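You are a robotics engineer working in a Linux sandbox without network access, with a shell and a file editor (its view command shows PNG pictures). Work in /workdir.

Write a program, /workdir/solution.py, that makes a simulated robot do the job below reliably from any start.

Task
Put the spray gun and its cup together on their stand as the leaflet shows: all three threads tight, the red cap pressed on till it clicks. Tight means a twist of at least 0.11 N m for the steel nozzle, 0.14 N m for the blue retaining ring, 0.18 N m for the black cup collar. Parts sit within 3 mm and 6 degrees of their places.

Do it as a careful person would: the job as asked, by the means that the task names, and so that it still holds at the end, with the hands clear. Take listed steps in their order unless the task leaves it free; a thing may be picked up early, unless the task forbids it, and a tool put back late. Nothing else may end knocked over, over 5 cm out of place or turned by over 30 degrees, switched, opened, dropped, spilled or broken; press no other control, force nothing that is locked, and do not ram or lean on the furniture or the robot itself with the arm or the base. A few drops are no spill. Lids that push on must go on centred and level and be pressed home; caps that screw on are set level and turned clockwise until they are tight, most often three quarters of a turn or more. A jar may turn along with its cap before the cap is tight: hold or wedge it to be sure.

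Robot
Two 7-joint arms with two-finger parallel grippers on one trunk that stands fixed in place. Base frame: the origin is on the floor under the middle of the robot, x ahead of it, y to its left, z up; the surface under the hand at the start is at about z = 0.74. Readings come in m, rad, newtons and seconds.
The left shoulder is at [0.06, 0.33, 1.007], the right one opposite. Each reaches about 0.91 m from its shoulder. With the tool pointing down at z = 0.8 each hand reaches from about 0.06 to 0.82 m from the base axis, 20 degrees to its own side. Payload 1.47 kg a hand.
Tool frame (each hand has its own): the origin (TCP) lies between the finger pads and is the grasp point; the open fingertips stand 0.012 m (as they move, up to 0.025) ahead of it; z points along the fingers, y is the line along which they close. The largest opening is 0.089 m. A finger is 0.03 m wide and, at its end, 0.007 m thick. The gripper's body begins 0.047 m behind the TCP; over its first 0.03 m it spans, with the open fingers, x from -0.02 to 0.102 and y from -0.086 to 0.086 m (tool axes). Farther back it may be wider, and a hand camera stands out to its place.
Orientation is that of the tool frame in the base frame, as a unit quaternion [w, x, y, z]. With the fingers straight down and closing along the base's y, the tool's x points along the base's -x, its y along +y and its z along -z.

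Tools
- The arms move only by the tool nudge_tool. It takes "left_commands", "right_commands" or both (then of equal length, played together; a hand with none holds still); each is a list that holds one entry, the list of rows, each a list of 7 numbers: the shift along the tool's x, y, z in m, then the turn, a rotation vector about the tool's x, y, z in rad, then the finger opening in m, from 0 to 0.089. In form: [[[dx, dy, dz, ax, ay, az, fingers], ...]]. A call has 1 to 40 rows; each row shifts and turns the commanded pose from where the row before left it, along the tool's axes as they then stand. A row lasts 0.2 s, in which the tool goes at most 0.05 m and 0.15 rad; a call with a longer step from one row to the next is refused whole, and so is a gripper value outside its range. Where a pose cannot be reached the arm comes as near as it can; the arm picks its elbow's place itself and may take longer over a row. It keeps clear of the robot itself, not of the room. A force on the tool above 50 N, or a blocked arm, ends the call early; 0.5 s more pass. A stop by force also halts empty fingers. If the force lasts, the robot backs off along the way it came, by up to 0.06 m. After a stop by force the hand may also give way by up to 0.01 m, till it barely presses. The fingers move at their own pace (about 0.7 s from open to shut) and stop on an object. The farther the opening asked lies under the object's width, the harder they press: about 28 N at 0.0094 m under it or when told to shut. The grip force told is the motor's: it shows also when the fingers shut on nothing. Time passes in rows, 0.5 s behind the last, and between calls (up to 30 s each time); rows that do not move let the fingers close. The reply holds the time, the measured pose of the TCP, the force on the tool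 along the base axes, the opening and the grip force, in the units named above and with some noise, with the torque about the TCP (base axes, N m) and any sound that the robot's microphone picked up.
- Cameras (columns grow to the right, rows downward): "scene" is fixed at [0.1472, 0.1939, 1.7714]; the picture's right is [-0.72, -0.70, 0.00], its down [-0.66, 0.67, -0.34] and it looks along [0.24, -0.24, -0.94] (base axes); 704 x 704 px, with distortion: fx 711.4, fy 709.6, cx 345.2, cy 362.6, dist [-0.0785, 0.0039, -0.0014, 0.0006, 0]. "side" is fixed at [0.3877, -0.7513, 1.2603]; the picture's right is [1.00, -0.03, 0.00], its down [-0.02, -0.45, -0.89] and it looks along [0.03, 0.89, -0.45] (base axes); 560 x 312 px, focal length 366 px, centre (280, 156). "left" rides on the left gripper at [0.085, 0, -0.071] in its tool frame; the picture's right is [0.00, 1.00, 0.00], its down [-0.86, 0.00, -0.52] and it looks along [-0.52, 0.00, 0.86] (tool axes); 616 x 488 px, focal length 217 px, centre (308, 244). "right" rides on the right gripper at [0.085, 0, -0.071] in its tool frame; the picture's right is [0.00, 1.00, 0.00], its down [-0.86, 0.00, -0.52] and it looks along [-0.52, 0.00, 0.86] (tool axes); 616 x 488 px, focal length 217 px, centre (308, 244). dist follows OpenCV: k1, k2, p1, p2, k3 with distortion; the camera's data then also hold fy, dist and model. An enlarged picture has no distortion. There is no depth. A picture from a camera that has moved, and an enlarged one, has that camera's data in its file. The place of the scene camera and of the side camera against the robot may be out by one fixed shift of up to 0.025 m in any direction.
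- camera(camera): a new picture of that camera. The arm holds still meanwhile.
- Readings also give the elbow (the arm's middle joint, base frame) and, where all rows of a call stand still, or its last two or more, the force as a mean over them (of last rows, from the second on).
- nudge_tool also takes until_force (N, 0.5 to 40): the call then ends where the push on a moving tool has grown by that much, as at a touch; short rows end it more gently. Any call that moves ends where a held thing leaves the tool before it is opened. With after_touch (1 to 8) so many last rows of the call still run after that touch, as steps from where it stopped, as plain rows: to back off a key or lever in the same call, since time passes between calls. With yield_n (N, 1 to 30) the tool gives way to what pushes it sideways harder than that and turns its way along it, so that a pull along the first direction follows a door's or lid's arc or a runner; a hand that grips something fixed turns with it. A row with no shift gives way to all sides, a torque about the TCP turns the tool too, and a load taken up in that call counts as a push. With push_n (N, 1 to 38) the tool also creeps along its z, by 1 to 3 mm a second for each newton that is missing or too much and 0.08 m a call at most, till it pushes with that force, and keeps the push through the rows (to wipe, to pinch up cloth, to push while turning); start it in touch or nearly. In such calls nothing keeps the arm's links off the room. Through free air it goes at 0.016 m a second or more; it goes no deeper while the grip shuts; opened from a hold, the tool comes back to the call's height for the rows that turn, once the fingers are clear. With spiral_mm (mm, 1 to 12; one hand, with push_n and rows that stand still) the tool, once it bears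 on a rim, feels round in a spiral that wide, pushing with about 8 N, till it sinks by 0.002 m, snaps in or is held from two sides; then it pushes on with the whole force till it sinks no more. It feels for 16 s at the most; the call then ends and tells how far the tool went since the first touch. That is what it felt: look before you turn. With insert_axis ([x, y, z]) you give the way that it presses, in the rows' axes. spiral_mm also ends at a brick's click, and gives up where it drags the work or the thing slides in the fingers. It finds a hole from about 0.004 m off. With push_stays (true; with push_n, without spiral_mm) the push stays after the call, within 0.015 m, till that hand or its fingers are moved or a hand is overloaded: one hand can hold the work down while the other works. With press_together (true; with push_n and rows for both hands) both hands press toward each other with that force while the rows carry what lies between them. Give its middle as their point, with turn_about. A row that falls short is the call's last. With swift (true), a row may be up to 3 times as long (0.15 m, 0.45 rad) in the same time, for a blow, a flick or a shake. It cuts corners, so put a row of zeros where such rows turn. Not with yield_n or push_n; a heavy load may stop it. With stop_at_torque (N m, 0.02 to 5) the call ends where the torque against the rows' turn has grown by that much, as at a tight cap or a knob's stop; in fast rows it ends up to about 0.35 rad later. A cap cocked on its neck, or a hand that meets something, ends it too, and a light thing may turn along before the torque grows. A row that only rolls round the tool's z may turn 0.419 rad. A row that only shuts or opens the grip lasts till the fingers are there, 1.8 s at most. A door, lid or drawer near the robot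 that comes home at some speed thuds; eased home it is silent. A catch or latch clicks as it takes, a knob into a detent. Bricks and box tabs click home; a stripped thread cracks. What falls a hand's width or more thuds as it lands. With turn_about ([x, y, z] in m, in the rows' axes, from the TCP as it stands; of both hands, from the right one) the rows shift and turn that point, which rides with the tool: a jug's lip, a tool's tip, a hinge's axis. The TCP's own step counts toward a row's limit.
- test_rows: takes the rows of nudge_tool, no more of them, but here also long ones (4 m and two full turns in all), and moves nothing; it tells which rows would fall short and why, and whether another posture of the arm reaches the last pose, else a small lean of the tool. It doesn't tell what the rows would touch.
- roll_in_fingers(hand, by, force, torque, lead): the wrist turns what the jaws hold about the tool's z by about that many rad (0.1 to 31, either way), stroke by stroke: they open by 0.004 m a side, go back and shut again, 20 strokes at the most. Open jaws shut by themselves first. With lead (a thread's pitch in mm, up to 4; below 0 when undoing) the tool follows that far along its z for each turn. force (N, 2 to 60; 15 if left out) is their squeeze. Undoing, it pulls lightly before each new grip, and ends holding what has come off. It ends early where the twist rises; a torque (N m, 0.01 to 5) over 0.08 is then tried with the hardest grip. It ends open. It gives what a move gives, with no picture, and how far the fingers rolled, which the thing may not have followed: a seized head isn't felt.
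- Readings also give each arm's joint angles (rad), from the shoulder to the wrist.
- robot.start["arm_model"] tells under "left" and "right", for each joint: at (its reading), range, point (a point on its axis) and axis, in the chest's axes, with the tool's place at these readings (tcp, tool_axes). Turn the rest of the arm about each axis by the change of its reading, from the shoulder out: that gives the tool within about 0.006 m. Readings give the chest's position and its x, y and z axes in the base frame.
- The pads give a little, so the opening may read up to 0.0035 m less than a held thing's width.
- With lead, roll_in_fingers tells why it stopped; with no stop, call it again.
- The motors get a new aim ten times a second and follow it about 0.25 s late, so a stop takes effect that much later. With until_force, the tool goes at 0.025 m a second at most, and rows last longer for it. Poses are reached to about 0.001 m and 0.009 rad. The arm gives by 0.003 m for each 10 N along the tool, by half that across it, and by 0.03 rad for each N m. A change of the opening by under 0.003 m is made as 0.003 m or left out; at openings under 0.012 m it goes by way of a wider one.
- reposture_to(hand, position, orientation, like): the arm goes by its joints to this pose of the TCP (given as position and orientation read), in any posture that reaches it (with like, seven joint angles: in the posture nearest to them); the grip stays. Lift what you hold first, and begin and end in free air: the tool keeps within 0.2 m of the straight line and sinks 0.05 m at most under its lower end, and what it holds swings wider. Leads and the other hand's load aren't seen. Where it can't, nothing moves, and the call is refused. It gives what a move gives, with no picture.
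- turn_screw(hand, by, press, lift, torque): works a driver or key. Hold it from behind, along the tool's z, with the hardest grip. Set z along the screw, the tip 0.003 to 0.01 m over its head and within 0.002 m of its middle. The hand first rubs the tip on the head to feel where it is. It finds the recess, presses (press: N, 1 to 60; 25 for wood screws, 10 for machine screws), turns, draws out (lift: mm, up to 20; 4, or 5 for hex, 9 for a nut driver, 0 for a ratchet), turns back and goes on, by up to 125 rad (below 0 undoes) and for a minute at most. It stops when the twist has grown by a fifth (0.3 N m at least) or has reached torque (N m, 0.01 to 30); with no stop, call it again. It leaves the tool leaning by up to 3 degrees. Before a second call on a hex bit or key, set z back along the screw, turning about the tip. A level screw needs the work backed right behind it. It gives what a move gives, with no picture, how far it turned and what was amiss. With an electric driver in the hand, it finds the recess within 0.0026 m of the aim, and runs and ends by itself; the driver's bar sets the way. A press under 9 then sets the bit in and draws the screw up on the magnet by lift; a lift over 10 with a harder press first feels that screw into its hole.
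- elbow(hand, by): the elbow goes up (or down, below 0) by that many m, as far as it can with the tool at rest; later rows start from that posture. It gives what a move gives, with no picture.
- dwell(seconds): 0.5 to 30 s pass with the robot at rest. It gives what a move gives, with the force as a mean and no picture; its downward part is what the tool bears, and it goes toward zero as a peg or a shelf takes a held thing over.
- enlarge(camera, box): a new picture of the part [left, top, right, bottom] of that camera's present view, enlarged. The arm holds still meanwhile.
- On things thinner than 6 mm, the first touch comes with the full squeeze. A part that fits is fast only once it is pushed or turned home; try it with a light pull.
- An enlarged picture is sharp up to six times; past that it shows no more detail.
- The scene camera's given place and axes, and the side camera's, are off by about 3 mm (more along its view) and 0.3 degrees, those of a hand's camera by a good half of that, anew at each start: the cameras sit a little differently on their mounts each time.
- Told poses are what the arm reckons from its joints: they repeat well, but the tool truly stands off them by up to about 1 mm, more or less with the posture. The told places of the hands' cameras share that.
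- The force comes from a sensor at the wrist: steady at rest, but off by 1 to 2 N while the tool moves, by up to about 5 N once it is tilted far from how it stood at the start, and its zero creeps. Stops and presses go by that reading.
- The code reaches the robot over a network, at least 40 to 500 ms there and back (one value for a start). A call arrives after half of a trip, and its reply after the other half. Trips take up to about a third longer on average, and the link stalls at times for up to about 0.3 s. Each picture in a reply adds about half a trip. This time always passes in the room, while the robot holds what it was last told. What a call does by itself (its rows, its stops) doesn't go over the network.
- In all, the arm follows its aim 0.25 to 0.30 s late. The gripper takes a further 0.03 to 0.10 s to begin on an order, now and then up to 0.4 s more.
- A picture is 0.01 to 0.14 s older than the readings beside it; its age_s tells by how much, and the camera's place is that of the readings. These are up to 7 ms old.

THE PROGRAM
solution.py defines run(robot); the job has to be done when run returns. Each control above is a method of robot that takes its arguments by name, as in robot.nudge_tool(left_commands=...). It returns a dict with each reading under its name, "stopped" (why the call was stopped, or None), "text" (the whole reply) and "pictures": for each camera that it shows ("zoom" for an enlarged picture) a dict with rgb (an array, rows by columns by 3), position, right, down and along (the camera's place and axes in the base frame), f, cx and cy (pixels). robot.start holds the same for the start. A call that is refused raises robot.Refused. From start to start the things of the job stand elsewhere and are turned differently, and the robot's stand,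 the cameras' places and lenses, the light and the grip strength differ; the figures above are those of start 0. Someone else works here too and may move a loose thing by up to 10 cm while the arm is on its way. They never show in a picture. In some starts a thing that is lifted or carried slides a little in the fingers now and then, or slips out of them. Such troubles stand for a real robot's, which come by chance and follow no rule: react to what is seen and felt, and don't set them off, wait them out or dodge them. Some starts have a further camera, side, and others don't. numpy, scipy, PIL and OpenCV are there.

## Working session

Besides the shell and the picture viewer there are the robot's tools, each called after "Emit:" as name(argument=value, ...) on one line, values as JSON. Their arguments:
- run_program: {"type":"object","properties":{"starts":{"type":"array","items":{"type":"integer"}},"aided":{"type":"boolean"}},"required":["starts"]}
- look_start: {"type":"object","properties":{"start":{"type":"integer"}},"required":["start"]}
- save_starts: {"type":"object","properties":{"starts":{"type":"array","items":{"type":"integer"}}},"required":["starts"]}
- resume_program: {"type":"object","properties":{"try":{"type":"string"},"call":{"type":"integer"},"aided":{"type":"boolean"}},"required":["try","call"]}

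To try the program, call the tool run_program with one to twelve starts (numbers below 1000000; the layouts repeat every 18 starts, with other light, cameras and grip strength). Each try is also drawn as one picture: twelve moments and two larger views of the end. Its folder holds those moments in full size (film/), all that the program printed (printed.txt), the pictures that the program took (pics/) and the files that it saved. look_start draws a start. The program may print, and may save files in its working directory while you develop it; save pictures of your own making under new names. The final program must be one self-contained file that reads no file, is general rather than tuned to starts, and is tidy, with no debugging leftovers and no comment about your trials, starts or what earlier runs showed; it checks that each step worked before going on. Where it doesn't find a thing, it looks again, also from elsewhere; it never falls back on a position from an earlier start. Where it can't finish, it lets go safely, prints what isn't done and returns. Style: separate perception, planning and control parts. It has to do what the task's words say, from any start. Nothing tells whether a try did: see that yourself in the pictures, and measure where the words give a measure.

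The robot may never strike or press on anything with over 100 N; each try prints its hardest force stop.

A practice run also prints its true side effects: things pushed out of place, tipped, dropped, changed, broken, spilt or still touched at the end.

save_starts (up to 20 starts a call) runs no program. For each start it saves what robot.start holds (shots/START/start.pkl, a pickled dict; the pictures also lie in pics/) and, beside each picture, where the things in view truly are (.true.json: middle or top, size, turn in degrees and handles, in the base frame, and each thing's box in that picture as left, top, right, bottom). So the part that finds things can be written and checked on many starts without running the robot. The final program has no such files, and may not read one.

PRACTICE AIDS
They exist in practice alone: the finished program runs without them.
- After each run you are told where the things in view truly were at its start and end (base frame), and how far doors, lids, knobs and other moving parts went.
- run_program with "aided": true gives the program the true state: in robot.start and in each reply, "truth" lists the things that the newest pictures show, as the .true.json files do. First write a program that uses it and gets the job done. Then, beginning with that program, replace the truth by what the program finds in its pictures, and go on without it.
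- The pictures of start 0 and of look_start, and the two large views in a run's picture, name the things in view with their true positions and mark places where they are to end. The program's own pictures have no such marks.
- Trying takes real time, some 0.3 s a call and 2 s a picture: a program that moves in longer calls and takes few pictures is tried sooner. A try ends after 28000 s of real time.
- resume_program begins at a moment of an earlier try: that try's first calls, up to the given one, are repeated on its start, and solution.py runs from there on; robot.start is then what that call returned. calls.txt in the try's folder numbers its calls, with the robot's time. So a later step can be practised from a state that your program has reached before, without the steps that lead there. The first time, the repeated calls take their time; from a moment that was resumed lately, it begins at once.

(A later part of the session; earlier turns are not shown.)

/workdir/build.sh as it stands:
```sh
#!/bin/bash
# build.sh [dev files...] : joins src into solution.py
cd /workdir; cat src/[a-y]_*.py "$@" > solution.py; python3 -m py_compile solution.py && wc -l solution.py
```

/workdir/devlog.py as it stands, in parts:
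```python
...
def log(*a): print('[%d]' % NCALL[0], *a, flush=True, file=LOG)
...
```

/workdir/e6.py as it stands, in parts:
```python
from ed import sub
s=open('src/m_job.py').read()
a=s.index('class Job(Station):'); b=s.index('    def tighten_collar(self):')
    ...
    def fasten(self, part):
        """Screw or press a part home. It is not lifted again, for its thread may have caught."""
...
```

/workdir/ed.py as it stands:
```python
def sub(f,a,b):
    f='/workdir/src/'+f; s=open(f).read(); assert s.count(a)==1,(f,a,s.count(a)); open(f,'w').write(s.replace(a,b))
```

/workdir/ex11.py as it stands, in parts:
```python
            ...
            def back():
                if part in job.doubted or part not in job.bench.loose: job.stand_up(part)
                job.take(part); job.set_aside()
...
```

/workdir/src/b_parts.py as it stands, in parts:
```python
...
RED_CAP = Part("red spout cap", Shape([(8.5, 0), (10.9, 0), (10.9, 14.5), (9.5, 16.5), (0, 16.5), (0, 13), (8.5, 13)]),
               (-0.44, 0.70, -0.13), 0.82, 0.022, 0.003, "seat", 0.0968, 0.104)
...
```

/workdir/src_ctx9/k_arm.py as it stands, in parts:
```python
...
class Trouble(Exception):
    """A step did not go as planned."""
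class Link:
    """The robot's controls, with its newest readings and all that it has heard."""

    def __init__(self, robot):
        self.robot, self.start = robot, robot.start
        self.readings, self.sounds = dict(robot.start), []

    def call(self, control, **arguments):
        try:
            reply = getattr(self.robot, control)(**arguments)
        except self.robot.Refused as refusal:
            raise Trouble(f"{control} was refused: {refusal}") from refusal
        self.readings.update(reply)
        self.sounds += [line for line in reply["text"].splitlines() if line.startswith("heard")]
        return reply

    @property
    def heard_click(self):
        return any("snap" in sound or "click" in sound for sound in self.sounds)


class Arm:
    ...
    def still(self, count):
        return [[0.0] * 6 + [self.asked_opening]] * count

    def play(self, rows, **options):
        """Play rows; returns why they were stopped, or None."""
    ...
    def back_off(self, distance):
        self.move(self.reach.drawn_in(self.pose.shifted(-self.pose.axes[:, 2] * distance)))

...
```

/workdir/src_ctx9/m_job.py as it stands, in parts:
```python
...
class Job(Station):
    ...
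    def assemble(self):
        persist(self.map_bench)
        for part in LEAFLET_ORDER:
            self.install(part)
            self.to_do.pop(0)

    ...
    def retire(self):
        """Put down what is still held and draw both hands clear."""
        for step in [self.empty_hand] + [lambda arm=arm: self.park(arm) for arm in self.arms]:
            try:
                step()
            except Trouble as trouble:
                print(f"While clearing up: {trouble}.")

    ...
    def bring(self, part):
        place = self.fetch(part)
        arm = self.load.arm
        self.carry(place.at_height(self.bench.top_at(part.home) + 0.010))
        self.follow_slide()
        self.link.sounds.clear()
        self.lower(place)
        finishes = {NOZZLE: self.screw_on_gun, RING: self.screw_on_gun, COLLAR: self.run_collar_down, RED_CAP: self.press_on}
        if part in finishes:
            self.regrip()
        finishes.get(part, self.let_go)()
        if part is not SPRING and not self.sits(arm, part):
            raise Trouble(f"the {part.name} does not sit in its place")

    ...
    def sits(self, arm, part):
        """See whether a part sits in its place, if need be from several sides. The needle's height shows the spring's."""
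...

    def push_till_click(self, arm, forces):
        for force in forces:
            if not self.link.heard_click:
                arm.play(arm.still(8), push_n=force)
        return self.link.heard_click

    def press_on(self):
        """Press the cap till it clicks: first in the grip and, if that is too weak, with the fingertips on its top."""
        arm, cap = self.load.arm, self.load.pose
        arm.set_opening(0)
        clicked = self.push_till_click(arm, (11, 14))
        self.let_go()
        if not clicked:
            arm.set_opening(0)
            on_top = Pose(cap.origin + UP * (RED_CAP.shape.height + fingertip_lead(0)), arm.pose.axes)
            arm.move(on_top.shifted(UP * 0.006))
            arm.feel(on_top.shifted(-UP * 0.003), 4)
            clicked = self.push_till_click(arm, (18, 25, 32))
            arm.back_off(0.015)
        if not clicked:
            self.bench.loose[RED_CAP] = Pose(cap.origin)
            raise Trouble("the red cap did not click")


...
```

```bash
cd /workdir; tail -22 runs/041_start217/log.txt | cut -c1-420; echo; tail -24 runs/041_start217/trace.txt | cut -c1-170; echo; tail -14 runs/041_start216/log.txt | cut -c1-420
```

```text
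[324]   lowered [-0.2, -0.1, 68.1] F [ 0.  -0.7  0.2]
[327]   fitted yellow cup lid v327 rise 0.5 support 0.85 true ([-0.2, 0.0, -0.0], 0, -101.0)
[327] state cup_collar
[327] plan black cup collar [623.6, 151.8, 740.0] left roll 2.2 lean 0 aside 0 room 22 t 752.8
[331]   measure black cup collar v331 ([623.4, 152.3, 740.0], 'shift', [-0.2, 0.4, 0.0], 0.9) true ([-0.4, -0.3, 0.0], 0)
[333]   measure black cup collar v333 ([623.3, 152.5, 740.0], 'shift', [-0.1, 0.2, 0.0], 0.82) true ([-0.3, -0.5, 0.0], 0)
[339]   in hand black cup collar v339 w 0.0591 slide 1.0 match 0.85 true ([0.2, -0.2, 1.3], 1)
[345]   in hand black cup collar v345 w 0.0591 slide 1.0 match 0.41 true ([0.2, -0.1, 2.6], 2)
[345]   lowered [1.0, -0.1, 62.6] F [-0.1 -0.5  0.3]
[368] state tighten
[387]   stroke [(-0.04, -0.32), (-0.04, -0.33), (-0.11, -0.27), (0.08, -0.44), (0.18, -0.54), (0.26, -0.64), (0.18, -0.58), (0.33, -0.68), (0.4, -0.78)] F [0.3 2.3 0. ] [-2.9 -0.3  3.3] [ 1.77  1.09 -0.9   1.75 -1.16  0.47  2.44]
[400]   fitted black cup collar v400 rise -0.5 support 0.87 true ([-0.2, 1.0, -0.7], 0, -14.0)
[400] state spout_cap
[400] plan red spout cap [621.9, -213.7, 740.0] right roll 4.1 lean 0 aside 0 room 22 t 927.0
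[406]   measure red spout cap v406 ([622.5, -212.6, 740.0], 'shift', [0.6, 1.0, 0.0], 0.9) true ([-0.5, -0.4, 0.0], 0)
[408]   measure red spout cap v408 ([622.0, -212.6, 740.0], 'shift', [-0.5, 0.0, 0.0], 0.91) true ([0.0, -0.4, 0.0], 0)
[414]   in hand red spout cap v414 w 0.0219 slide 0.0 match 0.96 true ([1.0, 0.6, 0.3], 0)
[420]   in hand red spout cap v420 w 0.0219 slide 0.0 match 0.95 true ([0.8, 0.5, 0.2], 0)
[420]   lowered [0.5, 0.8, 98.2] F [-0.7  0.5  1.1]
[421]     nudge_tool right | heard: snap | F [-0.5, 0.6, 0.2]
[431]   fitted red spout cap v431 rise 1.0 support 0.93 true ([1.2, 0.2, 1.2], 0, -126.0)
[434] PRINT The gun and its cup are assembled.

411 945.1 enlarge right [621.9, -212.8, 767.3] w 0.0219 16.9 F [-0.6, 0.9, 0.3] T [-0.12, -0.1, 0.01] J [0.201, 0.613, 0.003, 1.794, 0.002, 0.735, 0.908]
412 948.1 nudge_tool right [622.9, -211.2, 961.0] w 0.0219 16.5 F [-0.4, 0.7, 0.4] T [-0.1, -0.07, 0.0] J [0.216, 0.365, -0.007, 1.583, -0.003, 1.201, 0.925]
413 951.8 nudge_tool right [520.0, 160.5, 889.6] w 0.0219 17.0 F [-0.6, 0.5, 0.3] T [-0.07, -0.1, 0.01] J [0.695, 0.808, 0.206, 1.1, -0.154, 1.244, 0.995]
414 951.8 enlarge right [520.0, 160.5, 889.6] w 0.0219 17.0 F [-0.6, 0.5, 0.3] T [-0.07, -0.1, 0.01] J [0.695, 0.808, 0.206, 1.1, -0.154, 1.244, 0.995]
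415 953.4 nudge_tool right [520.0, 160.5, 883.9] w 0.0219 17.2 F [-0.4, 0.5, 0.3] T [-0.07, -0.06, 0.02] J [0.695, 0.813, 0.206, 1.107, -0.154, 1.234, 0.995]
416 954.6 nudge_tool right [519.6, 161.4, 882.6] w 0.0219 17.2 F [-0.2, 0.5, 0.4] T [-0.07, -0.04, 0.01] J [0.698, 0.817, 0.206, 1.105, -0.155, 1.234, 0.997]
417 955.8 nudge_tool right [519.8, 160.5, 883.7] w 0.0219 17.0 F [-0.4, 0.6, 0.3] T [-0.09, -0.07, 0.01] J [0.702, 0.829, 0.202, 1.079, -0.157, 1.26, 0.997]
418 957.0 nudge_tool right [519.5, 160.7, 883.3] w 0.0219 17.1 F [-0.6, 0.6, 0.1] T [-0.08, -0.1, 0.01] J [0.696, 0.815, 0.206, 1.107, -0.154, 1.234, 0.997]
419 959.7 nudge_tool right [520.3, 161.5, 873.5] w 0.0219 17.1 F [-0.7, 0.5, 1.1] T [-0.11, -0.06, 0.01] J [0.696, 0.826, 0.204, 1.117, -0.155, 1.213, 0.997]
420 959.7 enlarge right [520.3, 161.5, 873.5] w 0.0219 17.1 F [-0.7, 0.5, 1.1] T [-0.11, -0.06, 0.01] J [0.696, 0.826, 0.204, 1.117, -0.155, 1.213, 0.997]
421 961.8 nudge_tool right [520.3, 161.5, 873.5] w 0.0321 0.0 F [-0.5, 0.6, 0.2] T [-0.09, -0.08, 0.01] J [0.696, 0.826, 0.204, 1.117, -0.155, 1.213, 0.997]
422 963.3 nudge_tool right [520.1, 161.6, 903.0] w 0.0321 0.0 F [-0.5, 0.8, 0.2] T [-0.11, -0.09, 0.0] J [0.702, 0.808, 0.204, 1.059, -0.15, 1.286, 0.991]
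423 965.0 nudge_tool right [520.2, 161.4, 957.0] w 0.0321 0.0 F [-0.5, 0.8, 0.3] T [-0.11, -0.07, 0.01] J [0.717, 0.81, 0.202, 0.901, -0.145, 1.442, 0.983]
424 966.9 nudge_tool right [519.7, 159.9, 902.1] w 0.0321 0.0 F [-0.5, 0.6, 0.2] T [-0.08, -0.09, 0.02] J [0.702, 0.801, 0.199, 1.073, -0.145, 1.278, 0.99]
425 969.4 nudge_tool right [519.7, 161.0, 872.1] w 0.0321 0.0 F [-0.4, 0.5, 0.2] T [-0.07, -0.07, 0.0] J [0.707, 0.827, 0.192, 1.114, -0.155, 1.216, 0.998]
426 971.0 nudge_tool right [519.8, 161.1, 872.3] w 0.0219 21.6 F [-0.5, 0.6, 0.0] T [-0.07, -0.08, 0.01] J [0.707, 0.827, 0.192, 1.114, -0.155, 1.218, 0.998]
427 971.0 enlarge right [519.8, 161.1, 872.3] w 0.0219 21.6 F [-0.5, 0.6, 0.0] T [-0.07, -0.08, 0.01] J [0.707, 0.827, 0.192, 1.114, -0.155, 1.218, 0.998]
428 972.9 nudge_tool right [519.8, 161.1, 872.3] w 0.0219 27.9 F [-0.4, 0.6, 0.1] T [-0.07, -0.07, 0.01] J [0.707, 0.827, 0.192, 1.114, -0.155, 1.218, 0.998]
429 974.6 nudge_tool right [519.8, 161.1, 872.3] w 0.0321 0.3 F [-0.5, 0.5, 0.1] T [-0.07, -0.08, 0.01] J [0.707, 0.827, 0.192, 1.114, -0.155, 1.218, 0.998]
430 976.0 nudge_tool right [520.0, 161.5, 902.1] w 0.0321 0.0 F [-0.5, 0.3, 0.0] T [-0.03, -0.09, 0.01] J [0.712, 0.812, 0.192, 1.054, -0.15, 1.292, 0.993]
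431 976.0 enlarge right [520.0, 161.5, 902.1] w 0.0321 0.0 F [-0.5, 0.3, 0.0] T [-0.03, -0.09, 0.01] J [0.712, 0.812, 0.192, 1.054, -0.15, 1.292, 0.993]
432 978.4 nudge_tool right [512.1, 153.0, 1007.4] w 0.0321 0.1 F [-0.3, 0.6, -0.1] T [-0.09, -0.06, 0.02] J [0.735, 0.785, 0.19, 0.794, -0.138, 1.574, 0.976]
433 981.1 reposture_to right [329.5, -420.3, 1079.9] w 0.0321 0.1 F [-0.6, 0.8, 0.4] T [-0.11, -0.1, 0.01] J [-0.679, -0.682, 0.237, 2.286, 0.152, 1.529, 0.747]
434 982.5 nudge_tool right [330.8, -419.6, 1080.2] w 0.0321 0.0 F [-0.4, 0.5, 0.1] T [-0.06, -0.07, 0.02] J [-0.675, -0.689, 0.237, 2.293, 0.152, 1.518, 0.747]

[344]   lowered [1.9, -1.0, 62.4] F [ 0.8 -0.8  0.9]
[365] state tighten
[383]   stroke [(-0.04, -0.01), (-0.04, -0.01), (-0.04, 0.04), (0.08, -0.11), (0.14, -0.14), (0.19, -0.21), (0.28, -0.28), (0.36, -0.39)] F [-0.4 -1.5  0.3] [0.9 1.2 0.3] [ 1.65  0.88 -0.72  1.9  -1.55  0.59  2.67]
[396]   fitted black cup collar v396 rise 0.0 support 0.90 true ([0.3, -0.3, -0.7], 0, -18.0)
[396] state spout_cap
[396] plan red spout cap [644.5, -175.7, 740.0] right roll 4.1 lean 0 aside 0 room 19 t 867.6
[402]   measure red spout cap v402 ([644.9, -176.0, 740.0], 'shift', [0.3, -0.3, 0.0], 0.91) true ([0.1, -0.0, 0.0], 0)
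[404]   measure red spout cap v404 ([644.5, -176.0, 740.0], 'shift', [-0.4, -0.1, 0.0], 0.88) true ([0.5, 0.0, 0.0], 0)
[414]   in hand red spout cap v414 w 0.022 slide -0.2 match 0.88 true ([0.3, -0.2, -0.1], 0)
[417]   in hand red spout cap v417 w 0.022 slide -0.5 match 0.77 true ([-0.3, -0.1, 0.6], 0)
[417]   lowered [0.4, 0.8, 98.6] F [-0.3 -0.3  1.3]
[426]     nudge_tool right | heard: snap | F [-2.6, -2.9, 11.9]
[430]   fitted red spout cap v430 rise 1.0 support 0.83 true ([0.1, 0.9, 0.2], 0, -63.0)
[433] PRINT The gun and its cup are assembled.
```

```bash
cd /workdir && for r in runs/041_* runs/037_*; do echo "== $r"; awk '/state spout_cap/{f=1} f' $r/log.txt | grep -E "lowered|heard|fitted|nudge" | cut -c1-200; done
```

```text
== runs/041_start212
[408]   lowered [-0.1, -0.5, 98.0] F [-0.5  0.3  0.7]
[417]     nudge_tool left | heard: snap | F [-4.2, 0.7, 12.3]
[421]   fitted red spout cap v421 rise 0.5 support 0.90 true ([0.1, -0.2, 0.2], 0, -83.0)
== runs/041_start213
[484]   lowered [1.0, -0.2, 98.1] F [-0.6 -0.5  0.6]
[496]     nudge_tool left | heard: snap | F [-2.0, -0.7, 10.5]
[500]   fitted red spout cap v500 rise 0.5 support 0.87 true ([1.3, 0.3, 0.2], 0, -30.0)
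== runs/041_start214
[421]     nudge_tool right | the right tool went since the first touch: [-0.0007, -0.0014, -0.0005] | F [1.9, 1.4, 5.5]
[422]     nudge_tool right | heard: snap | F [1.3, 0.7, 8.2]
[422]   lowered [0.2, -0.6, 96.7] F [1.3 0.7 8.2]
[434]   fitted red spout cap v434 rise 1.0 support 0.88 true ([-0.7, 0.2, 0.2], 0, 57.0)
== runs/041_start215
[430]   lowered [1.4, 0.2, 98.5] F [ 0.3 -0.1  0.2]
[441]     nudge_tool right | heard: snap | F [-2.8, -2.4, 11.5]
[445]   fitted red spout cap v445 rise 0.0 support 0.93 true ([1.2, -0.6, 0.2], 0, 52.0)
== runs/041_start216
[417]   lowered [0.4, 0.8, 98.6] F [-0.3 -0.3  1.3]
[426]     nudge_tool right | heard: snap | F [-2.6, -2.9, 11.9]
[430]   fitted red spout cap v430 rise 1.0 support 0.83 true ([0.1, 0.9, 0.2], 0, -63.0)
== runs/041_start217
[420]   lowered [0.5, 0.8, 98.2] F [-0.7  0.5  1.1]
[421]     nudge_tool right | heard: snap | F [-0.5, 0.6, 0.2]
[431]   fitted red spout cap v431 rise 1.0 support 0.93 true ([1.2, 0.2, 1.2], 0, -126.0)
== runs/041_start218
[495]   lowered [0.4, 0.7, 98.2] F [ 0.1 -0.1  0.8]
[506]     nudge_tool right | heard: snap | F [-1.6, -0.9, 9.6]
[510]   fitted red spout cap v510 rise 0.0 support 0.89 true ([0.1, 0.5, 0.2], 0, -58.0)
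== runs/041_start225
[423]   lowered [0.2, 0.1, 98.1] F [-0.8 -0.2  2.4]
[432]     nudge_tool right | heard: snap | F [-2.2, -2.9, 11.7]
[436]   fitted red spout cap v436 rise 1.0 support 0.88 true ([-0.4, -0.3, 0.2], 0, -113.0)
== runs/037_start165
[450]   lowered [0.4, -0.1, 98.0] F [-0.1 -0.5  1.2]
[452]     nudge_tool right | heard: snap | F [-2.2, -2.3, 11.2]
[456]   fitted red spout cap v456 rise -0.5 support 0.88 true ([0.1, -0.3, 0.2], 0, 100.0)
== runs/037_start166
[487]   lowered [0.2, 0.8, 98.3] F [ 0.1 -0.5  0.5]
[489]     nudge_tool right | heard: snap | F [-2.3, -3.3, 11.1]
[493]   fitted red spout cap v493 rise 1.0 support 0.84 true ([-0.6, 1.1, 0.2], 0, 70.0)
== runs/037_start170
[398]   lowered [1.0, 1.0, 98.1] F [-2.1 -0.7 -0.2]
[400]     nudge_tool right | heard: snap | F [-3.9, -3.0, 11.1]
[404]   fitted red spout cap v404 rise 1.5 support 0.92 true ([0.6, 1.1, 0.2], 0, -93.0)
== runs/037_start171
[503]   lowered [0.3, 0.6, 97.9] F [ 0.2 -0.5  1.3]
[505]     nudge_tool right | heard: snap | F [-1.6, -2.2, 11.1]
[509]   fitted red spout cap v509 rise 2.5 support 0.87 true ([1.0, 1.4, 0.2], 0, -103.0)
== runs/037_start173
[382]   lowered [0.8, -0.3, 97.9] F [-0.2  0.2  1.1]
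[384]     nudge_tool left | heard: snap | F [-2.7, 1.5, 10.7]
[388]   fitted red spout cap v388 rise -0.5 support 0.30 true ([2.0, 0.5, 0.2], 0, 107.0)
[391]   fitted red spout cap v391 rise -0.5 support 0.35 true ([2.0, 0.5, 0.2], 0, 107.0)
[393]   fitted red spout cap v393 rise -1.5 support 0.77 true ([2.0, 0.5, 0.2], 0, 107.0)
== runs/037_start174
[397]   lowered [0.4, 0.2, 98.3] F [-1.1  0.7  1.3]
[399]     nudge_tool right | heard: snap | F [-3.4, -1.6, 11.1]
[403]   fitted red spout cap v403 rise 1.0 support 0.86 true ([-1.0, -0.5, 0.2], 0, -54.0)
== runs/037_start175
[405]   lowered [0.3, -0.0, 98.4] F [-0.7  0.6  0.3]
[407]     nudge_tool right | heard: snap | F [-2.9, -1.4, 10.4]
[411]   fitted red spout cap v411 rise 0.5 support 0.82 true ([-0.1, -0.2, 0.2], 0, 150.0)
== runs/037_start176
[406]     nudge_tool left | the left tool went since the first touch: [-0.0011, 0.0009, 0.0002] | F [0.4, -0.4, 5.4]
[407]     nudge_tool left | heard: snap stopped in row 4 (left hand): the force on the tool changed by as much as was asked; the commanded pose now lies on the row's line, as far along as the tool got
[408]   lowered [0.3, 0.8, 97.8] F [-0.5  0.2  0.9]
[412]   fitted red spout cap v412 rise 0.5 support 0.91 true ([0.1, 0.0, 0.2], 0, -83.0)
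== runs/037_start177
[424]   lowered [0.9, -0.5, 98.3] F [-0.5  0.4  1.5]
[426]     nudge_tool left | heard: snap | F [-3.2, 0.4, 10.0]
[430]   fitted red spout cap v430 rise -0.5 support 0.86 true ([2.4, -0.7, 0.2], 0, -41.0)
== runs/037_start178
[423]   lowered [-0.0, 0.2, 98.0] F [-0.2 -0.5  1. ]
[425]     nudge_tool right | heard: snap | F [-2.7, -2.5, 11.1]
[429]   fitted red spout cap v429 rise -0.5 support 0.89 true ([0.6, -1.0, 0.2], 0, 57.0)
== runs/037_start179
[394]     nudge_tool right | the right tool went since the first touch: [-0.0007, -0.0002, -0.0055] stopped in row 3 (right hand): it sank and bears again, or is held from two sides; the commanded pos
[396]   lowered [0.2, 0.7, 97.9] F [ 0.  -0.7  1. ]
[398]     nudge_tool right | heard: snap | F [-1.4, -3.1, 10.4]
[402]   fitted red spout cap v402 rise -0.5 support 0.88 true ([-0.3, 0.2, 0.2], 0, 52.0)
== runs/037_start182
[387]   lowered [0.6, 0.4, 97.8] F [-0.1 -0.4  0.8]
[389]     nudge_tool right | heard: snap | F [-2.5, -2.7, 10.6]
[393]   fitted red spout cap v393 rise 1.0 support 0.86 true ([0.7, 0.7, 0.2], 0, -66.0)
```

```bash
cd /workdir && grep -h "heard" runs/04[01]_*/log.txt runs/037_*/log.txt runs/033_*/log.txt | sed 's/.*heard/heard/; s/|.*//' | sort | uniq -c | sort -rn | head -20; tail -16 runs/041_start217/calls.txt | cut -c1-260
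```

```text
     25 heard: snap 
      2 heard: thud stopped in row 5 (right hand): the held thing left the tool; the commanded pose is now the measured one 
      1 heard: thud stopped in row 7 (left hand): the held thing left the tool; the commanded pose is now the measured one 
      1 heard: thud stopped in row 5 (left hand): the held thing left the tool; the commanded pose is now the measured one 
      1 heard: snap stopped in row 4 (left hand): the force on the tool changed by as much as was asked; the commanded pose now lies on the row's line, as far along as the tool got 
419 959.7 s nudge_tool
420 960.0 s enlarge
421 961.8 s nudge_tool
422 963.3 s nudge_tool
423 965.0 s nudge_tool
424 966.9 s nudge_tool
425 969.4 s nudge_tool
426 971.0 s nudge_tool
427 971.2 s enlarge
428 972.9 s nudge_tool
429 974.6 s nudge_tool
430 976.0 s nudge_tool
431 976.3 s enlarge
432 978.4 s nudge_tool
433 981.1 s reposture_to
434 982.5 s nudge_tool
```

```bash
cd /workdir && python3 - <<'E'
from ed import sub
sub('k_arm.py', '''    """The robot's controls, with its newest readings and all that it has heard."""''', '''    """The robot's controls, with its newest readings and a count of the clicks that it has heard."""''')
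sub('k_arm.py', "self.readings, self.sounds = dict(robot.start), []", "self.readings, self.clicks = dict(robot.start), 0")
sub('k_arm.py', '''        self.sounds += [line for line in reply["text"].splitlines() if line.startswith("heard")]
        return reply

    @property
    def heard_click(self):
        return any("snap" in sound or "click" in sound for sound in self.sounds)
''', '''        sounds = [line for line in reply["text"].splitlines() if line.startswith("heard")]
        self.clicks += any("snap" in sound or "click" in sound for sound in sounds)
        return reply
''')
sub('m_job.py', "        self.link.sounds.clear()\n", "        self.link.clicks = 0\n")
sub('m_job.py', '''    def push_till_click(self, arm, forces):
        for force in forces:
            if not self.link.heard_click:
                arm.play(arm.still(8), push_n=force)
        return self.link.heard_click

    def press_on(self):
        """Press the cap till it clicks: first in the grip and, if that is too weak, with the fingertips on its top."""
''', '''    def push_till_click(self, arm, forces):
        """Push ever harder; tells whether that gave a click."""
        earlier = self.link.clicks
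        for force in forces:
            arm.play(arm.still(8), push_n=force)
            if self.link.clicks > earlier:
                return True
        return False

    def press_on(self):
        """Press the cap till it clicks: first in the grip and, if that is too weak, with the fingertips on its top.

        A cap that clicked at the first touch is pressed all the same, for the hand may have drawn it back.
        """
''')
sub('m_job.py', '''            clicked = self.push_till_click(arm, (18, 25, 32))
            arm.back_off(0.015)
        if not clicked:
            raise Trouble("the red cap did not click")''', '''            self.push_till_click(arm, (18, 24, 30))
            arm.back_off(0.015)
        if not self.link.clicks:
            raise Trouble("the red cap did not click")''')
E
cat > ex18.py <<'E'

def experiment(job):
    job.assemble()
    log('SECOND PRESS, clicks', job.link.clicks)
    job.fasten(RED_CAP)
    log('sits', job.sits(RED_CAP), 'clicks', job.link.clicks)
    job.retire()
E
python3 mkresume.py 041_start217 spout_cap && ./build.sh blob.py devlog.py ex18.py
```

```text
/workdir/runs/041_start217/state_spout_cap.pkl call 400
2393 solution.py
```

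Emit:
resume_program(try="041_start217", call=400, aided=true)

```text
start 217: the program ran to its end; ended at 1028 s after 59 calls; force stops 0; side effects: none; picture: runs/042_start217/film.png
truly, at the start (base frame, m): needle spring middle [0.607, -0.034, 0.752], turned -60.0 degrees; paint needle middle [0.362, 0.073, 0.775], turned -64.0 degrees; white gasket middle [0.386, 0.024, 0.757], turned -64.0 degrees; black baffle ring middle [0.647, -0.04, 0.744], turned 170.0 degrees; brass air cap middle [0.414, -0.087, 0.758], turned -107.0 degrees; grey outer cup middle [0.586, 0.244, 0.772], turned -90.0 degrees; white cup liner middle [0.612, 0.038, 0.769], turned -123.0 degrees; green strainer middle [0.446, 0.266, 0.751], turned 111.0 degrees; yellow cup lid middle [0.352, 0.244, 0.758], turned -92.0 degrees; steel nozzle middle [0.43, -0.22, 0.752], turned 3.0 degrees; blue retaining ring middle [0.522, -0.128, 0.753], turned 11.0 degrees; black cup collar middle [0.623, 0.152, 0.748], turned 72.0 degrees; red spout cap middle [0.622, -0.213, 0.748], turned -161.0 degrees; parts block middle [0.364, 0.069, 0.748], turned -64.0 degrees; green thumb nut middle [0.523, -0.474, 0.748], turned 90.0 degrees; steel washer middle [0.59, -0.472, 0.757], turned 90.0 degrees
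truly, at the end (base frame, m): needle spring middle [0.52, 0.056, 0.826], turned -58.0 degrees; paint needle middle [0.52, 0.055, 0.867], turned -53.0 degrees; white gasket middle [0.52, 0.055, 0.867], turned -52.0 degrees; black baffle ring middle [0.52, 0.055, 0.873], turned -168.0 degrees; brass air cap middle [0.52, 0.056, 0.896], turned -90.0 degrees; grey outer cup middle [0.52, 0.16, 0.78], turned 104.0 degrees; white cup liner middle [0.521, 0.16, 0.785], turned 95.0 degrees; green strainer middle [0.521, 0.16, 0.819], turned -70.0 degrees; yellow cup lid middle [0.521, 0.161, 0.834], turned 93.0 degrees; steel nozzle middle [0.52, 0.055, 0.89], turned 15.0 degrees; blue retaining ring middle [0.52, 0.055, 0.873], turned 23.0 degrees; black cup collar middle [0.52, 0.16, 0.814], turned -14.0 degrees; red spout cap middle [0.521, 0.161, 0.853], turned -127.0 degrees; white mailer right inner wall middle [0.437, 0.519, 0.741], turned to 0.0 degrees (shut 90.0, open 0.0); white mailer right front ear middle [0.358, 0.583, 0.741], turned to -0.0 degrees (shut 90.0, open 0.0); white mailer right wall top middle [0.437, 0.548, 0.741], turned to 0.0 degrees (shut 90.0, open 0.0)
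truly, parts that move: white mailer right inner wall turns from 90 (shut) to 0 (open) degrees: 0 at the start, 0 to 0 on the way, 0 at the end; white mailer right front ear turns from 90 (shut) to 0 (open) degrees: -0 at the start, -0 to -0 on the way, -0 at the end; white mailer right wall top turns from 90 (shut) to 0 (open) degrees: 0 at the start, 0 to 0 on the way, 0 at the end
```

```bash
cd /workdir && cut -c1-300 runs/042_start217/log.txt; tail -36 runs/042_start217/trace.txt | cut -c1-130
```

```text
[400] state spout_cap
[400] plan red spout cap [621.9, -213.7, 740.0] right roll 4.1 lean 0 aside 0 room 22 t 927.2
[406]   measure red spout cap v406 ([622.3, -212.4, 740.0], 'shift', [0.5, 1.3, 0.0], 0.89) true ([-0.3, -0.6, 0.0], 0)
[408]   measure red spout cap v408 ([622.2, -212.7, 740.0], 'shift', [-0.2, -0.3, 0.0], 0.91) true ([-0.2, -0.3, 0.0], 0)
[415]   in hand red spout cap v415 w 0.0219 slide -0.5 match 0.79 true ([0.6, 0.0, -0.2], 0)
[421]   in hand red spout cap v421 w 0.0219 slide 0.0 match 0.88 true ([1.2, -0.0, -0.1], 0)
[421]   lowered [0.0, 0.3, 97.9] F [-0.4  0.6  1.5]
[430]     nudge_tool right | heard: snap | F [-2.4, -2.2, 10.5]
[434]   fitted red spout cap v434 rise 1.5 support 0.93 true ([0.2, 0.2, 0.2], 0, -127.0)
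[434] SECOND PRESS, clicks 1
[442]     nudge_tool right |  | F [-2.7, -2.3, 10.2]
[443]     nudge_tool right |  | F [-3.2, -2.9, 13.9]
[450]     nudge_tool right |  | F [-3.8, -2.7, 17.9]
[451]     nudge_tool right |  | F [-4.7, -3.7, 23.9]
[452]     nudge_tool right |  | F [-5.8, -4.4, 30.5]
[456]   fitted red spout cap v456 rise 0.5 support 0.87 true ([1.2, 0.2, 0.2], 0, -127.0)
[456] sits True clicks 1
424 968.2 nudge_tool right [519.9, 160.8, 957.1] w 0.0321 0.1 F [-0.5, 0.5, 0.1] T [-0.07, -0.09, 0.01] J [0.714, 0.803, 0.206, 0.
425 970.1 nudge_tool right [520.5, 160.5, 901.5] w 0.0321 0.1 F [-0.4, 0.7, 0.2] T [-0.1, -0.06, 0.01] J [0.705, 0.808, 0.197, 1.0
426 972.5 nudge_tool right [520.2, 160.8, 873.3] w 0.0321 0.0 F [-0.5, 0.6, 0.2] T [-0.08, -0.1, 0.02] J [0.703, 0.824, 0.194, 1.1
427 974.1 nudge_tool right [520.2, 160.9, 873.4] w 0.0219 19.3 F [-0.6, 0.5, 0.4] T [-0.05, -0.09, 0.02] J [0.703, 0.824, 0.194, 1
428 974.1 enlarge right [520.2, 160.9, 873.4] w 0.0219 19.3 F [-0.6, 0.5, 0.4] T [-0.05, -0.09, 0.02] J [0.703, 0.824, 0.194, 1.11
429 976.1 nudge_tool right [520.2, 160.9, 873.4] w 0.0219 27.6 F [-0.6, 0.5, 0.3] T [-0.06, -0.1, 0.02] J [0.703, 0.824, 0.194, 1.
430 978.6 nudge_tool right [520.7, 161.8, 872.5] w 0.0219 27.3 F [-2.4, -2.2, 10.5] T [-0.17, 0.01, 0.03] J [0.703, 0.824, 0.194, 
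431 980.6 nudge_tool right [521.5, 161.9, 872.6] w 0.0321 0.1 F [-0.4, 0.4, 0.3] T [-0.06, -0.08, 0.01] J [0.703, 0.826, 0.194, 1.
432 982.1 nudge_tool right [520.0, 160.8, 894.0] w 0.0321 0.0 F [-0.4, 0.5, -0.1] T [-0.07, -0.08, 0.01] J [0.705, 0.803, 0.194, 1
433 983.5 nudge_tool right [520.8, 162.0, 901.6] w 0.0321 0.0 F [-0.4, 0.6, 0.2] T [-0.08, -0.07, 0.01] J [0.709, 0.808, 0.194, 1.
434 983.5 enlarge right [520.8, 162.0, 901.6] w 0.0321 0.0 F [-0.4, 0.6, 0.2] T [-0.08, -0.07, 0.01] J [0.709, 0.808, 0.194, 1.066
435 985.9 nudge_tool right [521.0, 161.9, 956.7] w 0.0321 0.1 F [-0.4, 0.5, 0.0] T [-0.07, -0.07, 0.0] J [0.724, 0.808, 0.192, 0.9
436 987.8 nudge_tool right [519.7, 160.7, 902.4] w 0.0321 0.0 F [-0.5, 0.4, 0.4] T [-0.06, -0.09, 0.01] J [0.71, 0.808, 0.19, 1.05
437 990.2 nudge_tool right [520.1, 160.2, 872.8] w 0.0321 0.0 F [-0.3, 0.6, 0.4] T [-0.07, -0.06, 0.01] J [0.707, 0.824, 0.187, 1.
438 991.4 nudge_tool right [519.4, 161.1, 873.2] w 0.0321 0.0 F [-0.4, 0.5, 0.1] T [-0.06, -0.06, 0.01] J [0.709, 0.815, 0.185, 1.
439 993.0 nudge_tool right [519.4, 161.2, 873.2] w 0.0219 19.0 F [-0.4, 0.6, 0.2] T [-0.07, -0.06, 0.01] J [0.709, 0.815, 0.185, 1
440 993.0 enlarge right [519.4, 161.2, 873.2] w 0.0219 19.0 F [-0.4, 0.6, 0.2] T [-0.07, -0.06, 0.01] J [0.709, 0.815, 0.185, 1.13
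441 995.1 nudge_tool right [519.4, 161.2, 873.2] w 0.0219 27.5 F [-0.3, 0.5, 0.1] T [-0.05, -0.06, 0.01] J [0.709, 0.815, 0.185, 1
442 997.5 nudge_tool right [520.2, 161.6, 873.1] w 0.0219 27.7 F [-2.7, -2.3, 10.2] T [-0.22, -0.02, 0.03] J [0.71, 0.817, 0.185, 
443 1000.0 nudge_tool right [520.7, 162.1, 873.2] w 0.0219 27.5 F [-3.2, -2.9, 13.9] T [-0.28, 0.02, 0.03] J [0.71, 0.817, 0.183, 
444 1002.1 nudge_tool right [520.6, 161.9, 873.3] w 0.0321 0.0 F [-0.3, 0.7, 0.3] T [-0.09, -0.05, 0.01] J [0.71, 0.815, 0.183, 1.
445 1003.5 nudge_tool right [519.7, 161.2, 891.5] w 0.0321 0.1 F [-0.3, 0.6, 0.1] T [-0.07, -0.07, 0.01] J [0.712, 0.806, 0.185, 1
446 1004.9 nudge_tool right [520.3, 161.3, 902.6] w 0.0321 0.0 F [-0.5, 0.5, 0.3] T [-0.08, -0.09, 0.02] J [0.712, 0.794, 0.185, 1
447 1006.5 nudge_tool right [520.3, 161.3, 902.6] w 0.0 22.6 F [-0.5, 0.6, 0.4] T [-0.09, -0.09, 0.02] J [0.712, 0.794, 0.185, 1.0
448 1008.1 nudge_tool right [519.3, 161.9, 891.2] w 0.0 22.3 F [-0.4, 0.5, 0.4] T [-0.05, -0.06, 0.0] J [0.714, 0.799, 0.183, 1.10
449 1010.2 nudge_tool right [520.4, 161.5, 886.9] w 0.0 22.2 F [-0.6, 0.4, 1.0] T [-0.1, -0.04, 0.01] J [0.712, 0.805, 0.182, 1.11
450 1012.6 nudge_tool right [521.7, 163.3, 887.0] w 0.0 21.9 F [-3.8, -2.7, 17.9] T [-0.14, 0.15, 0.03] J [0.71, 0.803, 0.183, 1.1
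451 1015.0 nudge_tool right [522.1, 164.0, 887.2] w 0.0 22.2 F [-4.7, -3.7, 23.9] T [-0.17, 0.23, 0.02] J [0.71, 0.803, 0.183, 1.1
452 1017.4 nudge_tool right [522.6, 165.4, 887.3] w 0.0 22.4 F [-5.8, -4.4, 30.5] T [-0.22, 0.3, 0.02] J [0.709, 0.805, 0.185, 1.1
453 1018.8 nudge_tool right [521.2, 162.4, 886.9] w 0.0 22.2 F [-2.3, -1.6, 12.4] T [-0.16, 0.09, 0.02] J [0.71, 0.798, 0.182, 1.1
454 1020.3 nudge_tool right [521.7, 164.3, 892.2] w 0.0 22.2 F [-0.5, 0.6, 0.0] T [-0.07, -0.07, 0.0] J [0.714, 0.803, 0.182, 1.10
455 1021.7 nudge_tool right [522.1, 165.4, 902.3] w 0.0 22.3 F [-0.5, 0.5, 0.2] T [-0.06, -0.07, 0.02] J [0.71, 0.787, 0.185, 1.10
456 1021.7 enlarge right [522.1, 165.4, 902.3] w 0.0 22.3 F [-0.5, 0.5, 0.2] T [-0.06, -0.07, 0.02] J [0.71, 0.787, 0.185, 1.103, 
457 1024.1 nudge_tool right [518.2, 160.7, 1007.4] w 0.0 22.6 F [-0.2, 0.6, 0.1] T [-0.08, -0.04, 0.0] J [0.737, 0.787, 0.182, 0.7
458 1026.8 reposture_to right [329.9, -419.9, 1080.0] w 0.0 22.1 F [-0.5, 0.5, 0.8] T [-0.07, -0.07, 0.02] J [-0.677, -0.689, 0.23
459 1028.3 nudge_tool right [330.1, -419.8, 1080.2] w 0.0 22.3 F [-0.5, 0.7, 0.4] T [-0.09, -0.08, 0.02] J [-0.675, -0.688, 0.239,
```

```bash
cd /workdir && python3 - <<'E'
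from ed import sub
sub('m_job.py', "(18, 24, 30)", "(18, 25)")
E
awk '/state retaining_ring/{f=1} /state outer_cup/{f=0} f' runs/041_start225/log.txt | cut -c1-260; echo; awk '/state paint_needle/{f=1} /state white_gasket/{f=0} f' runs/041_start213/log.txt | cut -c1-260
```

```text
[187] state retaining_ring
[187] plan blue retaining ring [529.5, -305.7, 740.0] right roll 3.6 lean 0 aside 0 room 38 t 366.3
[191]   measure blue retaining ring v191 ([529.8, -306.6, 740.0], 'shift', [0.3, -0.8, 0.0], 0.82) true ([-0.8, -0.4, 0.0], 0)
[193]   measure blue retaining ring v193 ([529.6, -307.2, 740.0], 'shift', [-0.1, -0.6, 0.0], 0.88) true ([-0.6, 0.2, 0.0], 0)
[200] PRINT Trying again: the fingers did not close on the blue retaining ring.
[213] survey: missing [] sheets 1 clutter 7962 block True
[213] plan blue retaining ring [508.1, -252.9, 740.0] right roll 1.8 lean 0 aside 0 room 21 t 402.4
[218]   measure blue retaining ring v218 ([508.1, -253.2, 740.0], 'shift', [0.1, -0.3, 0.0], 0.86) true ([-0.1, -0.8, 0.0], 0)
[220]   measure blue retaining ring v220 ([508.1, -252.9, 740.0], 'shift', [0.0, 0.3, 0.0], 0.88) true ([-0.1, -1.1, 0.0], 0)
[226]   in hand blue retaining ring v226 w 0.0429 slide -0.2 match 0.93 true ([-0.7, 0.4, -0.5], 0)
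[232]   in hand blue retaining ring v232 w 0.0429 slide -0.2 match 0.49 true ([-0.9, -0.0, 0.5], 0)
[232]   lowered [-0.3, 0.5, -19.5] F [ 0.3  0.3 -0.1]
[236]   horns 89.0 true -91.0 stand 89.9
[244]     roll_in_fingers right | fingers rolled: 18.658 strokes: 8 stopped: the twist at the wrist rose to the torque asked for | F [0.0, -0.1, -0.5]
[245]     roll_in_fingers right | fingers rolled: 0.017 strokes: 2 stopped: the twist at the wrist rose to the torque asked for | F [0.0, -0.2, -0.3]
[246]     roll_in_fingers right | fingers rolled: 0.017 strokes: 2 stopped: the twist at the wrist rose to the torque asked for | F [-0.2, -0.5, -0.5]
[249]   fitted blue retaining ring v249 rise 0.0 support 0.87 true ([-0.1, -0.3, 0.0], 0, -114.0) -91.0

[66] state paint_needle
[66] plan paint needle [459.8, 128.7, 746.0] left roll 1.1 lean 0 aside 0 room 4 t 107.0
[70]   measure paint needle v070 ([460.2, 128.8, 746.0], 'shift', [0.4, 0.1, 0.0], 0.76) true ([0.8, -0.8, 0.0], 0)
[72]   measure paint needle v072 ([460.4, 128.8, 746.0], 'shift', [0.2, -0.0, 0.0], 0.75) true ([0.6, -0.8, 0.0], 0)
[80]   in hand paint needle v080 w 0.0092 slide -0.2 match 0.20 true ([-0.8, 0.4, -0.1], 0)
[80] PRINT Trying again: the paint needle has shifted in the fingers.
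[81]   held v081 w 0.0092 true ([-0.8, 0.5, 0.4], 0)
[81]   spot [700.0, 192.3, 740.0] roll 1.1 lean 0
[81] plan paint needle [700.0, 192.3, 740.0] left roll 1.1 lean 0 aside 0 room 54 t 125.8
[87]   set aside v087 [700.1, 191.6, 818.6] [ 0.25  0.74 -0.06  1.29  0.05  1.11  2.03] true ([701.0, 192.0, 769.0], 0)
[100] survey: missing [] sheets 1 clutter 5902 block True
[109]   anyhow paint needle v105 v107 v109 at [704.7, 194.1, 748.0] score 0.00 sup 0.80 tilt 0 mid [700.3, 192.4, 769.5] true ([0.7, -0.4, -0.5], 0)
[109] plan paint needle [700.3, 192.4, 740.0] left roll 1.1 lean 0 aside 0 room 54 t 173.8
[109] plan paint needle [700.3, 192.4, 740.0] left roll 1.1 lean 0 aside 0 room 54 t 173.8
[111]   measure paint needle v111 ([700.4, 192.0, 740.0], 'shift', [0.1, -0.4, 0.0], 0.83) true ([0.6, -0.0, 0.0], 0)
[113]   measure paint needle v113 ([700.4, 192.2, 740.0], 'shift', [-0.1, 0.1, 0.0], 0.87) true ([0.6, -0.2, 0.0], 0)
[120]   in hand paint needle v120 w 0.0092 slide -0.5 match 0.80 true ([-1.1, 0.5, 0.0], 1)
[125]   lowered [0.4, 0.1, -13.6] F [0.8 1.5 1.1]
[128]   fitted paint needle v128 rise -0.5 support 0.52 true ([1.1, -0.7, 0.0], 0, -81.0)
```

```bash
cd /workdir && for r in runs/041_*; do echo "== $r"; grep -E "roll_in" $r/log.txt | sed -E 's/roll_in_fingers //; s/\| F.*//; s/the commanded pose.*//' | cut -c1-130 | tr '\n' ';' | sed -E 's/ +/ /g; s/stopped//g; s/fingers rolled//g' | cut -c1-900; echo; grep stroke $r/log.txt | tail -1 | cut -c1-230; done
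```

```text
== runs/041_start212
[163] right | : 17.628 strokes: 7 ;[164] right | : 1.082 strokes: 3 : the twist at the wrist rose to the torque asked for ;[165] right | : 0.017 strokes: 2 : the twist at the wrist rose to the torque asked for ;[166] right | : 0.017 strokes: 2 : the twist at the wrist rose to the torque asked for ;[222] right | : 16.232 strokes: 6 ;[223] right | : 2.304 strokes: 3 : the twist at the wrist rose to the torque asked for ;[224] right | : 0.017 strokes: 2 : the twist at the wrist rose to the torque asked for ;[225] right | : 0.017 strokes: 2 : the twist at the wrist rose to the torque asked for ;

[377]   stroke [(0.02, -0.01), (0.02, -0.01), (-0.01, 0.03), (0.16, -0.16), (0.21, -0.19), (0.29, -0.23), (0.31, -0.26), (0.42, -0.35), (0.43, -0.38)] F [ 0.7 -1.9  0.1] [0.2 3.3 0.7] [ 1.71  1.15 -0.83  1.56 -1.    0.55  2.27]
== runs/041_start213
[197] right | : 18.326 strokes: 7 ;[198] right | : 0.541 strokes: 2 : the twist at the wrist rose to the torque asked for ;[199] right | : 0.017 strokes: 2 : the twist at the wrist rose to the torque asked for ;[200] right | : 0.017 strokes: 2 : the twist at the wrist rose to the torque asked for ;[257] right | : 16.93 strokes: 6 ;[258] right | : 1.833 strokes: 3 : the twist at the wrist rose to the torque asked for ;[259] right | : 0.017 strokes: 2 : the twist at the wrist rose to the torque asked for ;[260] right | : 0.017 strokes: 2 : the twist at the wrist rose to the torque asked for ;

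[453]   stroke [(0.01, -0.01), (0.02, -0.01), (0.01, -0.02), (0.1, -0.1), (0.09, -0.09), (0.2, -0.19), (0.28, -0.26), (0.36, -0.33), (0.45, -0.44)] F [-0.5 -1.4  0.3] [-0.2  0.9  0.1] [ 1.57  1.19 -0.81  1.44 -1.01  0.52  2.23]
== runs/041_start214
[156] right | : 17.977 strokes: 7 ;[157] right | : 1.082 strokes: 3 : the twist at the wrist rose to the torque asked for ;[158] right | : 0.017 strokes: 2 : the twist at the wrist rose to the torque asked for ;[159] right | : 0.314 strokes: 2 : the twist at the wrist rose to the torque asked for ;[217] right | : 18.326 strokes: 8 : the twist at the wrist rose to the torque asked for ;[218] right | : 0.244 strokes: 2 : the twist at the wrist rose to the torque asked for ;[219] right | : 0.017 strokes: 2 : the twist at the wrist rose to the torque asked for ;

[387]   stroke [(-0.05, -0.14), (-0.05, -0.1), (-0.07, -0.1), (0.02, -0.14), (0.05, -0.22), (0.15, -0.28), (0.2, -0.37), (0.28, -0.44), (0.36, -0.49)] F [ 1.4 -2.8  0.3] [0.1 3.5 0.5] [ 1.78  1.24 -1.11  1.81 -1.16  0.2   2.52]
== runs/041_start215
[177] right | : 18.937 strokes: 8 : the twist at the wrist rose to the torque asked for ;[178] right | : 0.017 strokes: 2 : the twist at the wrist rose to the torque asked for ;[179] right | : 0.017 strokes: 2 : the twist at the wrist rose to the torque asked for ;[236] right | : 16.93 strokes: 6 ;[237] right | : 1.484 strokes: 3 : the twist at the wrist rose to the torque asked for ;[238] right | : 0.017 strokes: 2 : the twist at the wrist rose to the torque asked for ;[239] right | : 0.017 strokes: 2 : the twist at the wrist rose to the torque asked for ;

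[393]   stroke [(-0.01, -0.27), (-0.03, -0.28), (-0.05, -0.23), (0.16, -0.43), (0.23, -0.53), (0.31, -0.57), (0.4, -0.63)] F [-0.2 -0.6  0.7] [-4.5  3.2 -1.1] [ 1.65  0.88 -0.72  1.9  -1.54  0.6   2.67]
== runs/041_start216
[170] left | : 18.85 strokes: 7 ;[171] left | : 0.017 strokes: 2 : the twist at the wrist rose to the torque asked for ;[172] left | : 0.297 strokes: 2 : the twist at the wrist rose to the torque asked for ;[173] left | : 0.017 strokes: 2 : the twist at the wrist rose to the torque asked for ;[235] left | : 16.755 strokes: 6 ;[236] left | : 1.868 strokes: 3 : the twist at the wrist rose to the torque asked for ;[237] left | : 0.017 strokes: 2 : the twist at the wrist rose to the torque asked for ;[238] left | : 0.017 strokes: 2 : the twist at the wrist rose to the torque asked for ;

[383]   stroke [(-0.04, -0.01), (-0.04, -0.01), (-0.04, 0.04), (0.08, -0.11), (0.14, -0.14), (0.19, -0.21), (0.28, -0.28), (0.36, -0.39)] F [-0.4 -1.5  0.3] [0.9 1.2 0.3] [ 1.65  0.88 -0.72  1.9  -1.55  0.59  2.67]
== runs/041_start217
[159] right | : 18.518 strokes: 8 : the twist at the wrist rose to the torque asked for ;[160] right | : 0.017 strokes: 2 : the twist at the wrist rose to the torque asked for ;[161] right | : 0.017 strokes: 2 : the twist at the wrist rose to the torque asked for ;[236] right | : 16.406 strokes: 6 ;[237] right | : 1.99 strokes: 3 : the twist at the wrist rose to the torque asked for ;[238] right | : 0.017 strokes: 2 : the twist at the wrist rose to the torque asked for ;[239] right | : 0.017 strokes: 2 : the twist at the wrist rose to the torque asked for ;

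[387]   stroke [(-0.04, -0.32), (-0.04, -0.33), (-0.11, -0.27), (0.08, -0.44), (0.18, -0.54), (0.26, -0.64), (0.18, -0.58), (0.33, -0.68), (0.4, -0.78)] F [0.3 2.3 0. ] [-2.9 -0.3  3.3] [ 1.77  1.09 -0.9   1.75 -1.16  0.47  2.44]
== runs/041_start218
[237] left | : 18.815 strokes: 8 : the twist at the wrist rose to the torque asked for ;[238] left | : 0.017 strokes: 2 : the twist at the wrist rose to the torque asked for ;[239] left | : 0.017 strokes: 2 : the twist at the wrist rose to the torque asked for ;[312] left | : 17.802 strokes: 7 ;[313] left | : 0.698 strokes: 2 : the twist at the wrist rose to the torque asked for ;[314] left | : 0.017 strokes: 2 : the twist at the wrist rose to the torque asked for ;[315] left | : 0.017 strokes: 2 : the twist at the wrist rose to the torque asked for ;

[464]   stroke [(0.03, -0.23), (0.03, -0.22), (0.04, -0.25), (0.11, -0.28), (0.18, -0.39), (0.24, -0.45), (0.32, -0.53), (0.38, -0.6)] F [-0.6 -0.6  0.4] [0.4 2.8 0.7] [ 1.64  0.88 -0.71  1.9  -1.55  0.6   2.67]
== runs/041_start225
[157] right | : 18.832 strokes: 8 : the twist at the wrist rose to the torque asked for ;[158] right | : 0.593 strokes: 1 ;[159] right | : 0.593 strokes: 1 ;[244] right | : 18.658 strokes: 8 : the twist at the wrist rose to the torque asked for ;[245] right | : 0.017 strokes: 2 : the twist at the wrist rose to the torque asked for ;[246] right | : 0.017 strokes: 2 : the twist at the wrist rose to the torque asked for ;

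[390]   stroke [(0.0, 0.05), (0.0, 0.04), (-0.01, 0.07), (0.19, -0.09), (0.24, -0.19), (0.3, -0.22), (0.3, -0.24), (0.12, -0.07), (0.34, -0.23), (0.37, -0.25)] F [-0.4 -1.4  0.2] [2.3 1.7 0.6] [ 1.62  0.95 -0.87  1.91 -1.7   0.44 
```

```bash
cd /workdir
./build.sh && awk 'length>120' solution.py | wc -l && python3 -m pyflakes solution.py 2>/dev/null; cp solution.py final_v2.py; sed -n 1,60p solution.py
```

```text
2231 solution.py
0
"""Assemble the spray gun and its cup on their stand, in the leaflet's order."""

from contextlib import suppress
from dataclasses import dataclass, replace
from functools import cached_property, lru_cache
from itertools import cycle, product

import cv2
import numpy as np
from scipy.optimize import least_squares
from scipy.spatial import cKDTree
from scipy.spatial.transform import Rotation

# =============================================================================
# Geometry
# =============================================================================

MM = 0.001
GOLDEN_ANGLE = np.pi * (3 - np.sqrt(5))
UP = np.array([0.0, 0.0, 1.0])
TOOL_DOWN = np.diag([-1.0, 1.0, -1.0])


def turn(vector):
    """Rotation matrix of a rotation vector."""
    return Rotation.from_rotvec(vector).as_matrix()


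def turn_vector(matrix):
    return Rotation.from_matrix(matrix).as_rotvec()


def norm(vectors):
    return np.linalg.norm(vectors, axis=-1)


def unit(vectors):
    return vectors / np.maximum(norm(vectors), 1e-12)[..., None]


def heading(angle):
    return np.array([np.cos(angle), np.sin(angle), 0.0])


def leaning(bearing, tilt):
    """Axes whose z is tilted towards a bearing, and whose y is level."""
    return turn(UP * bearing) @ turn([0, tilt, 0])


def wrap(angle, period=2 * np.pi):
    return (angle + period / 2) % period - period / 2


class Pose:
    """A frame: its origin and its axes (as columns) in a parent frame."""

    def __init__(self, origin, axes=None):
        self.origin = np.array(origin, float)
        self.axes = np.eye(3) if axes is None else np.array(axes, float)
```

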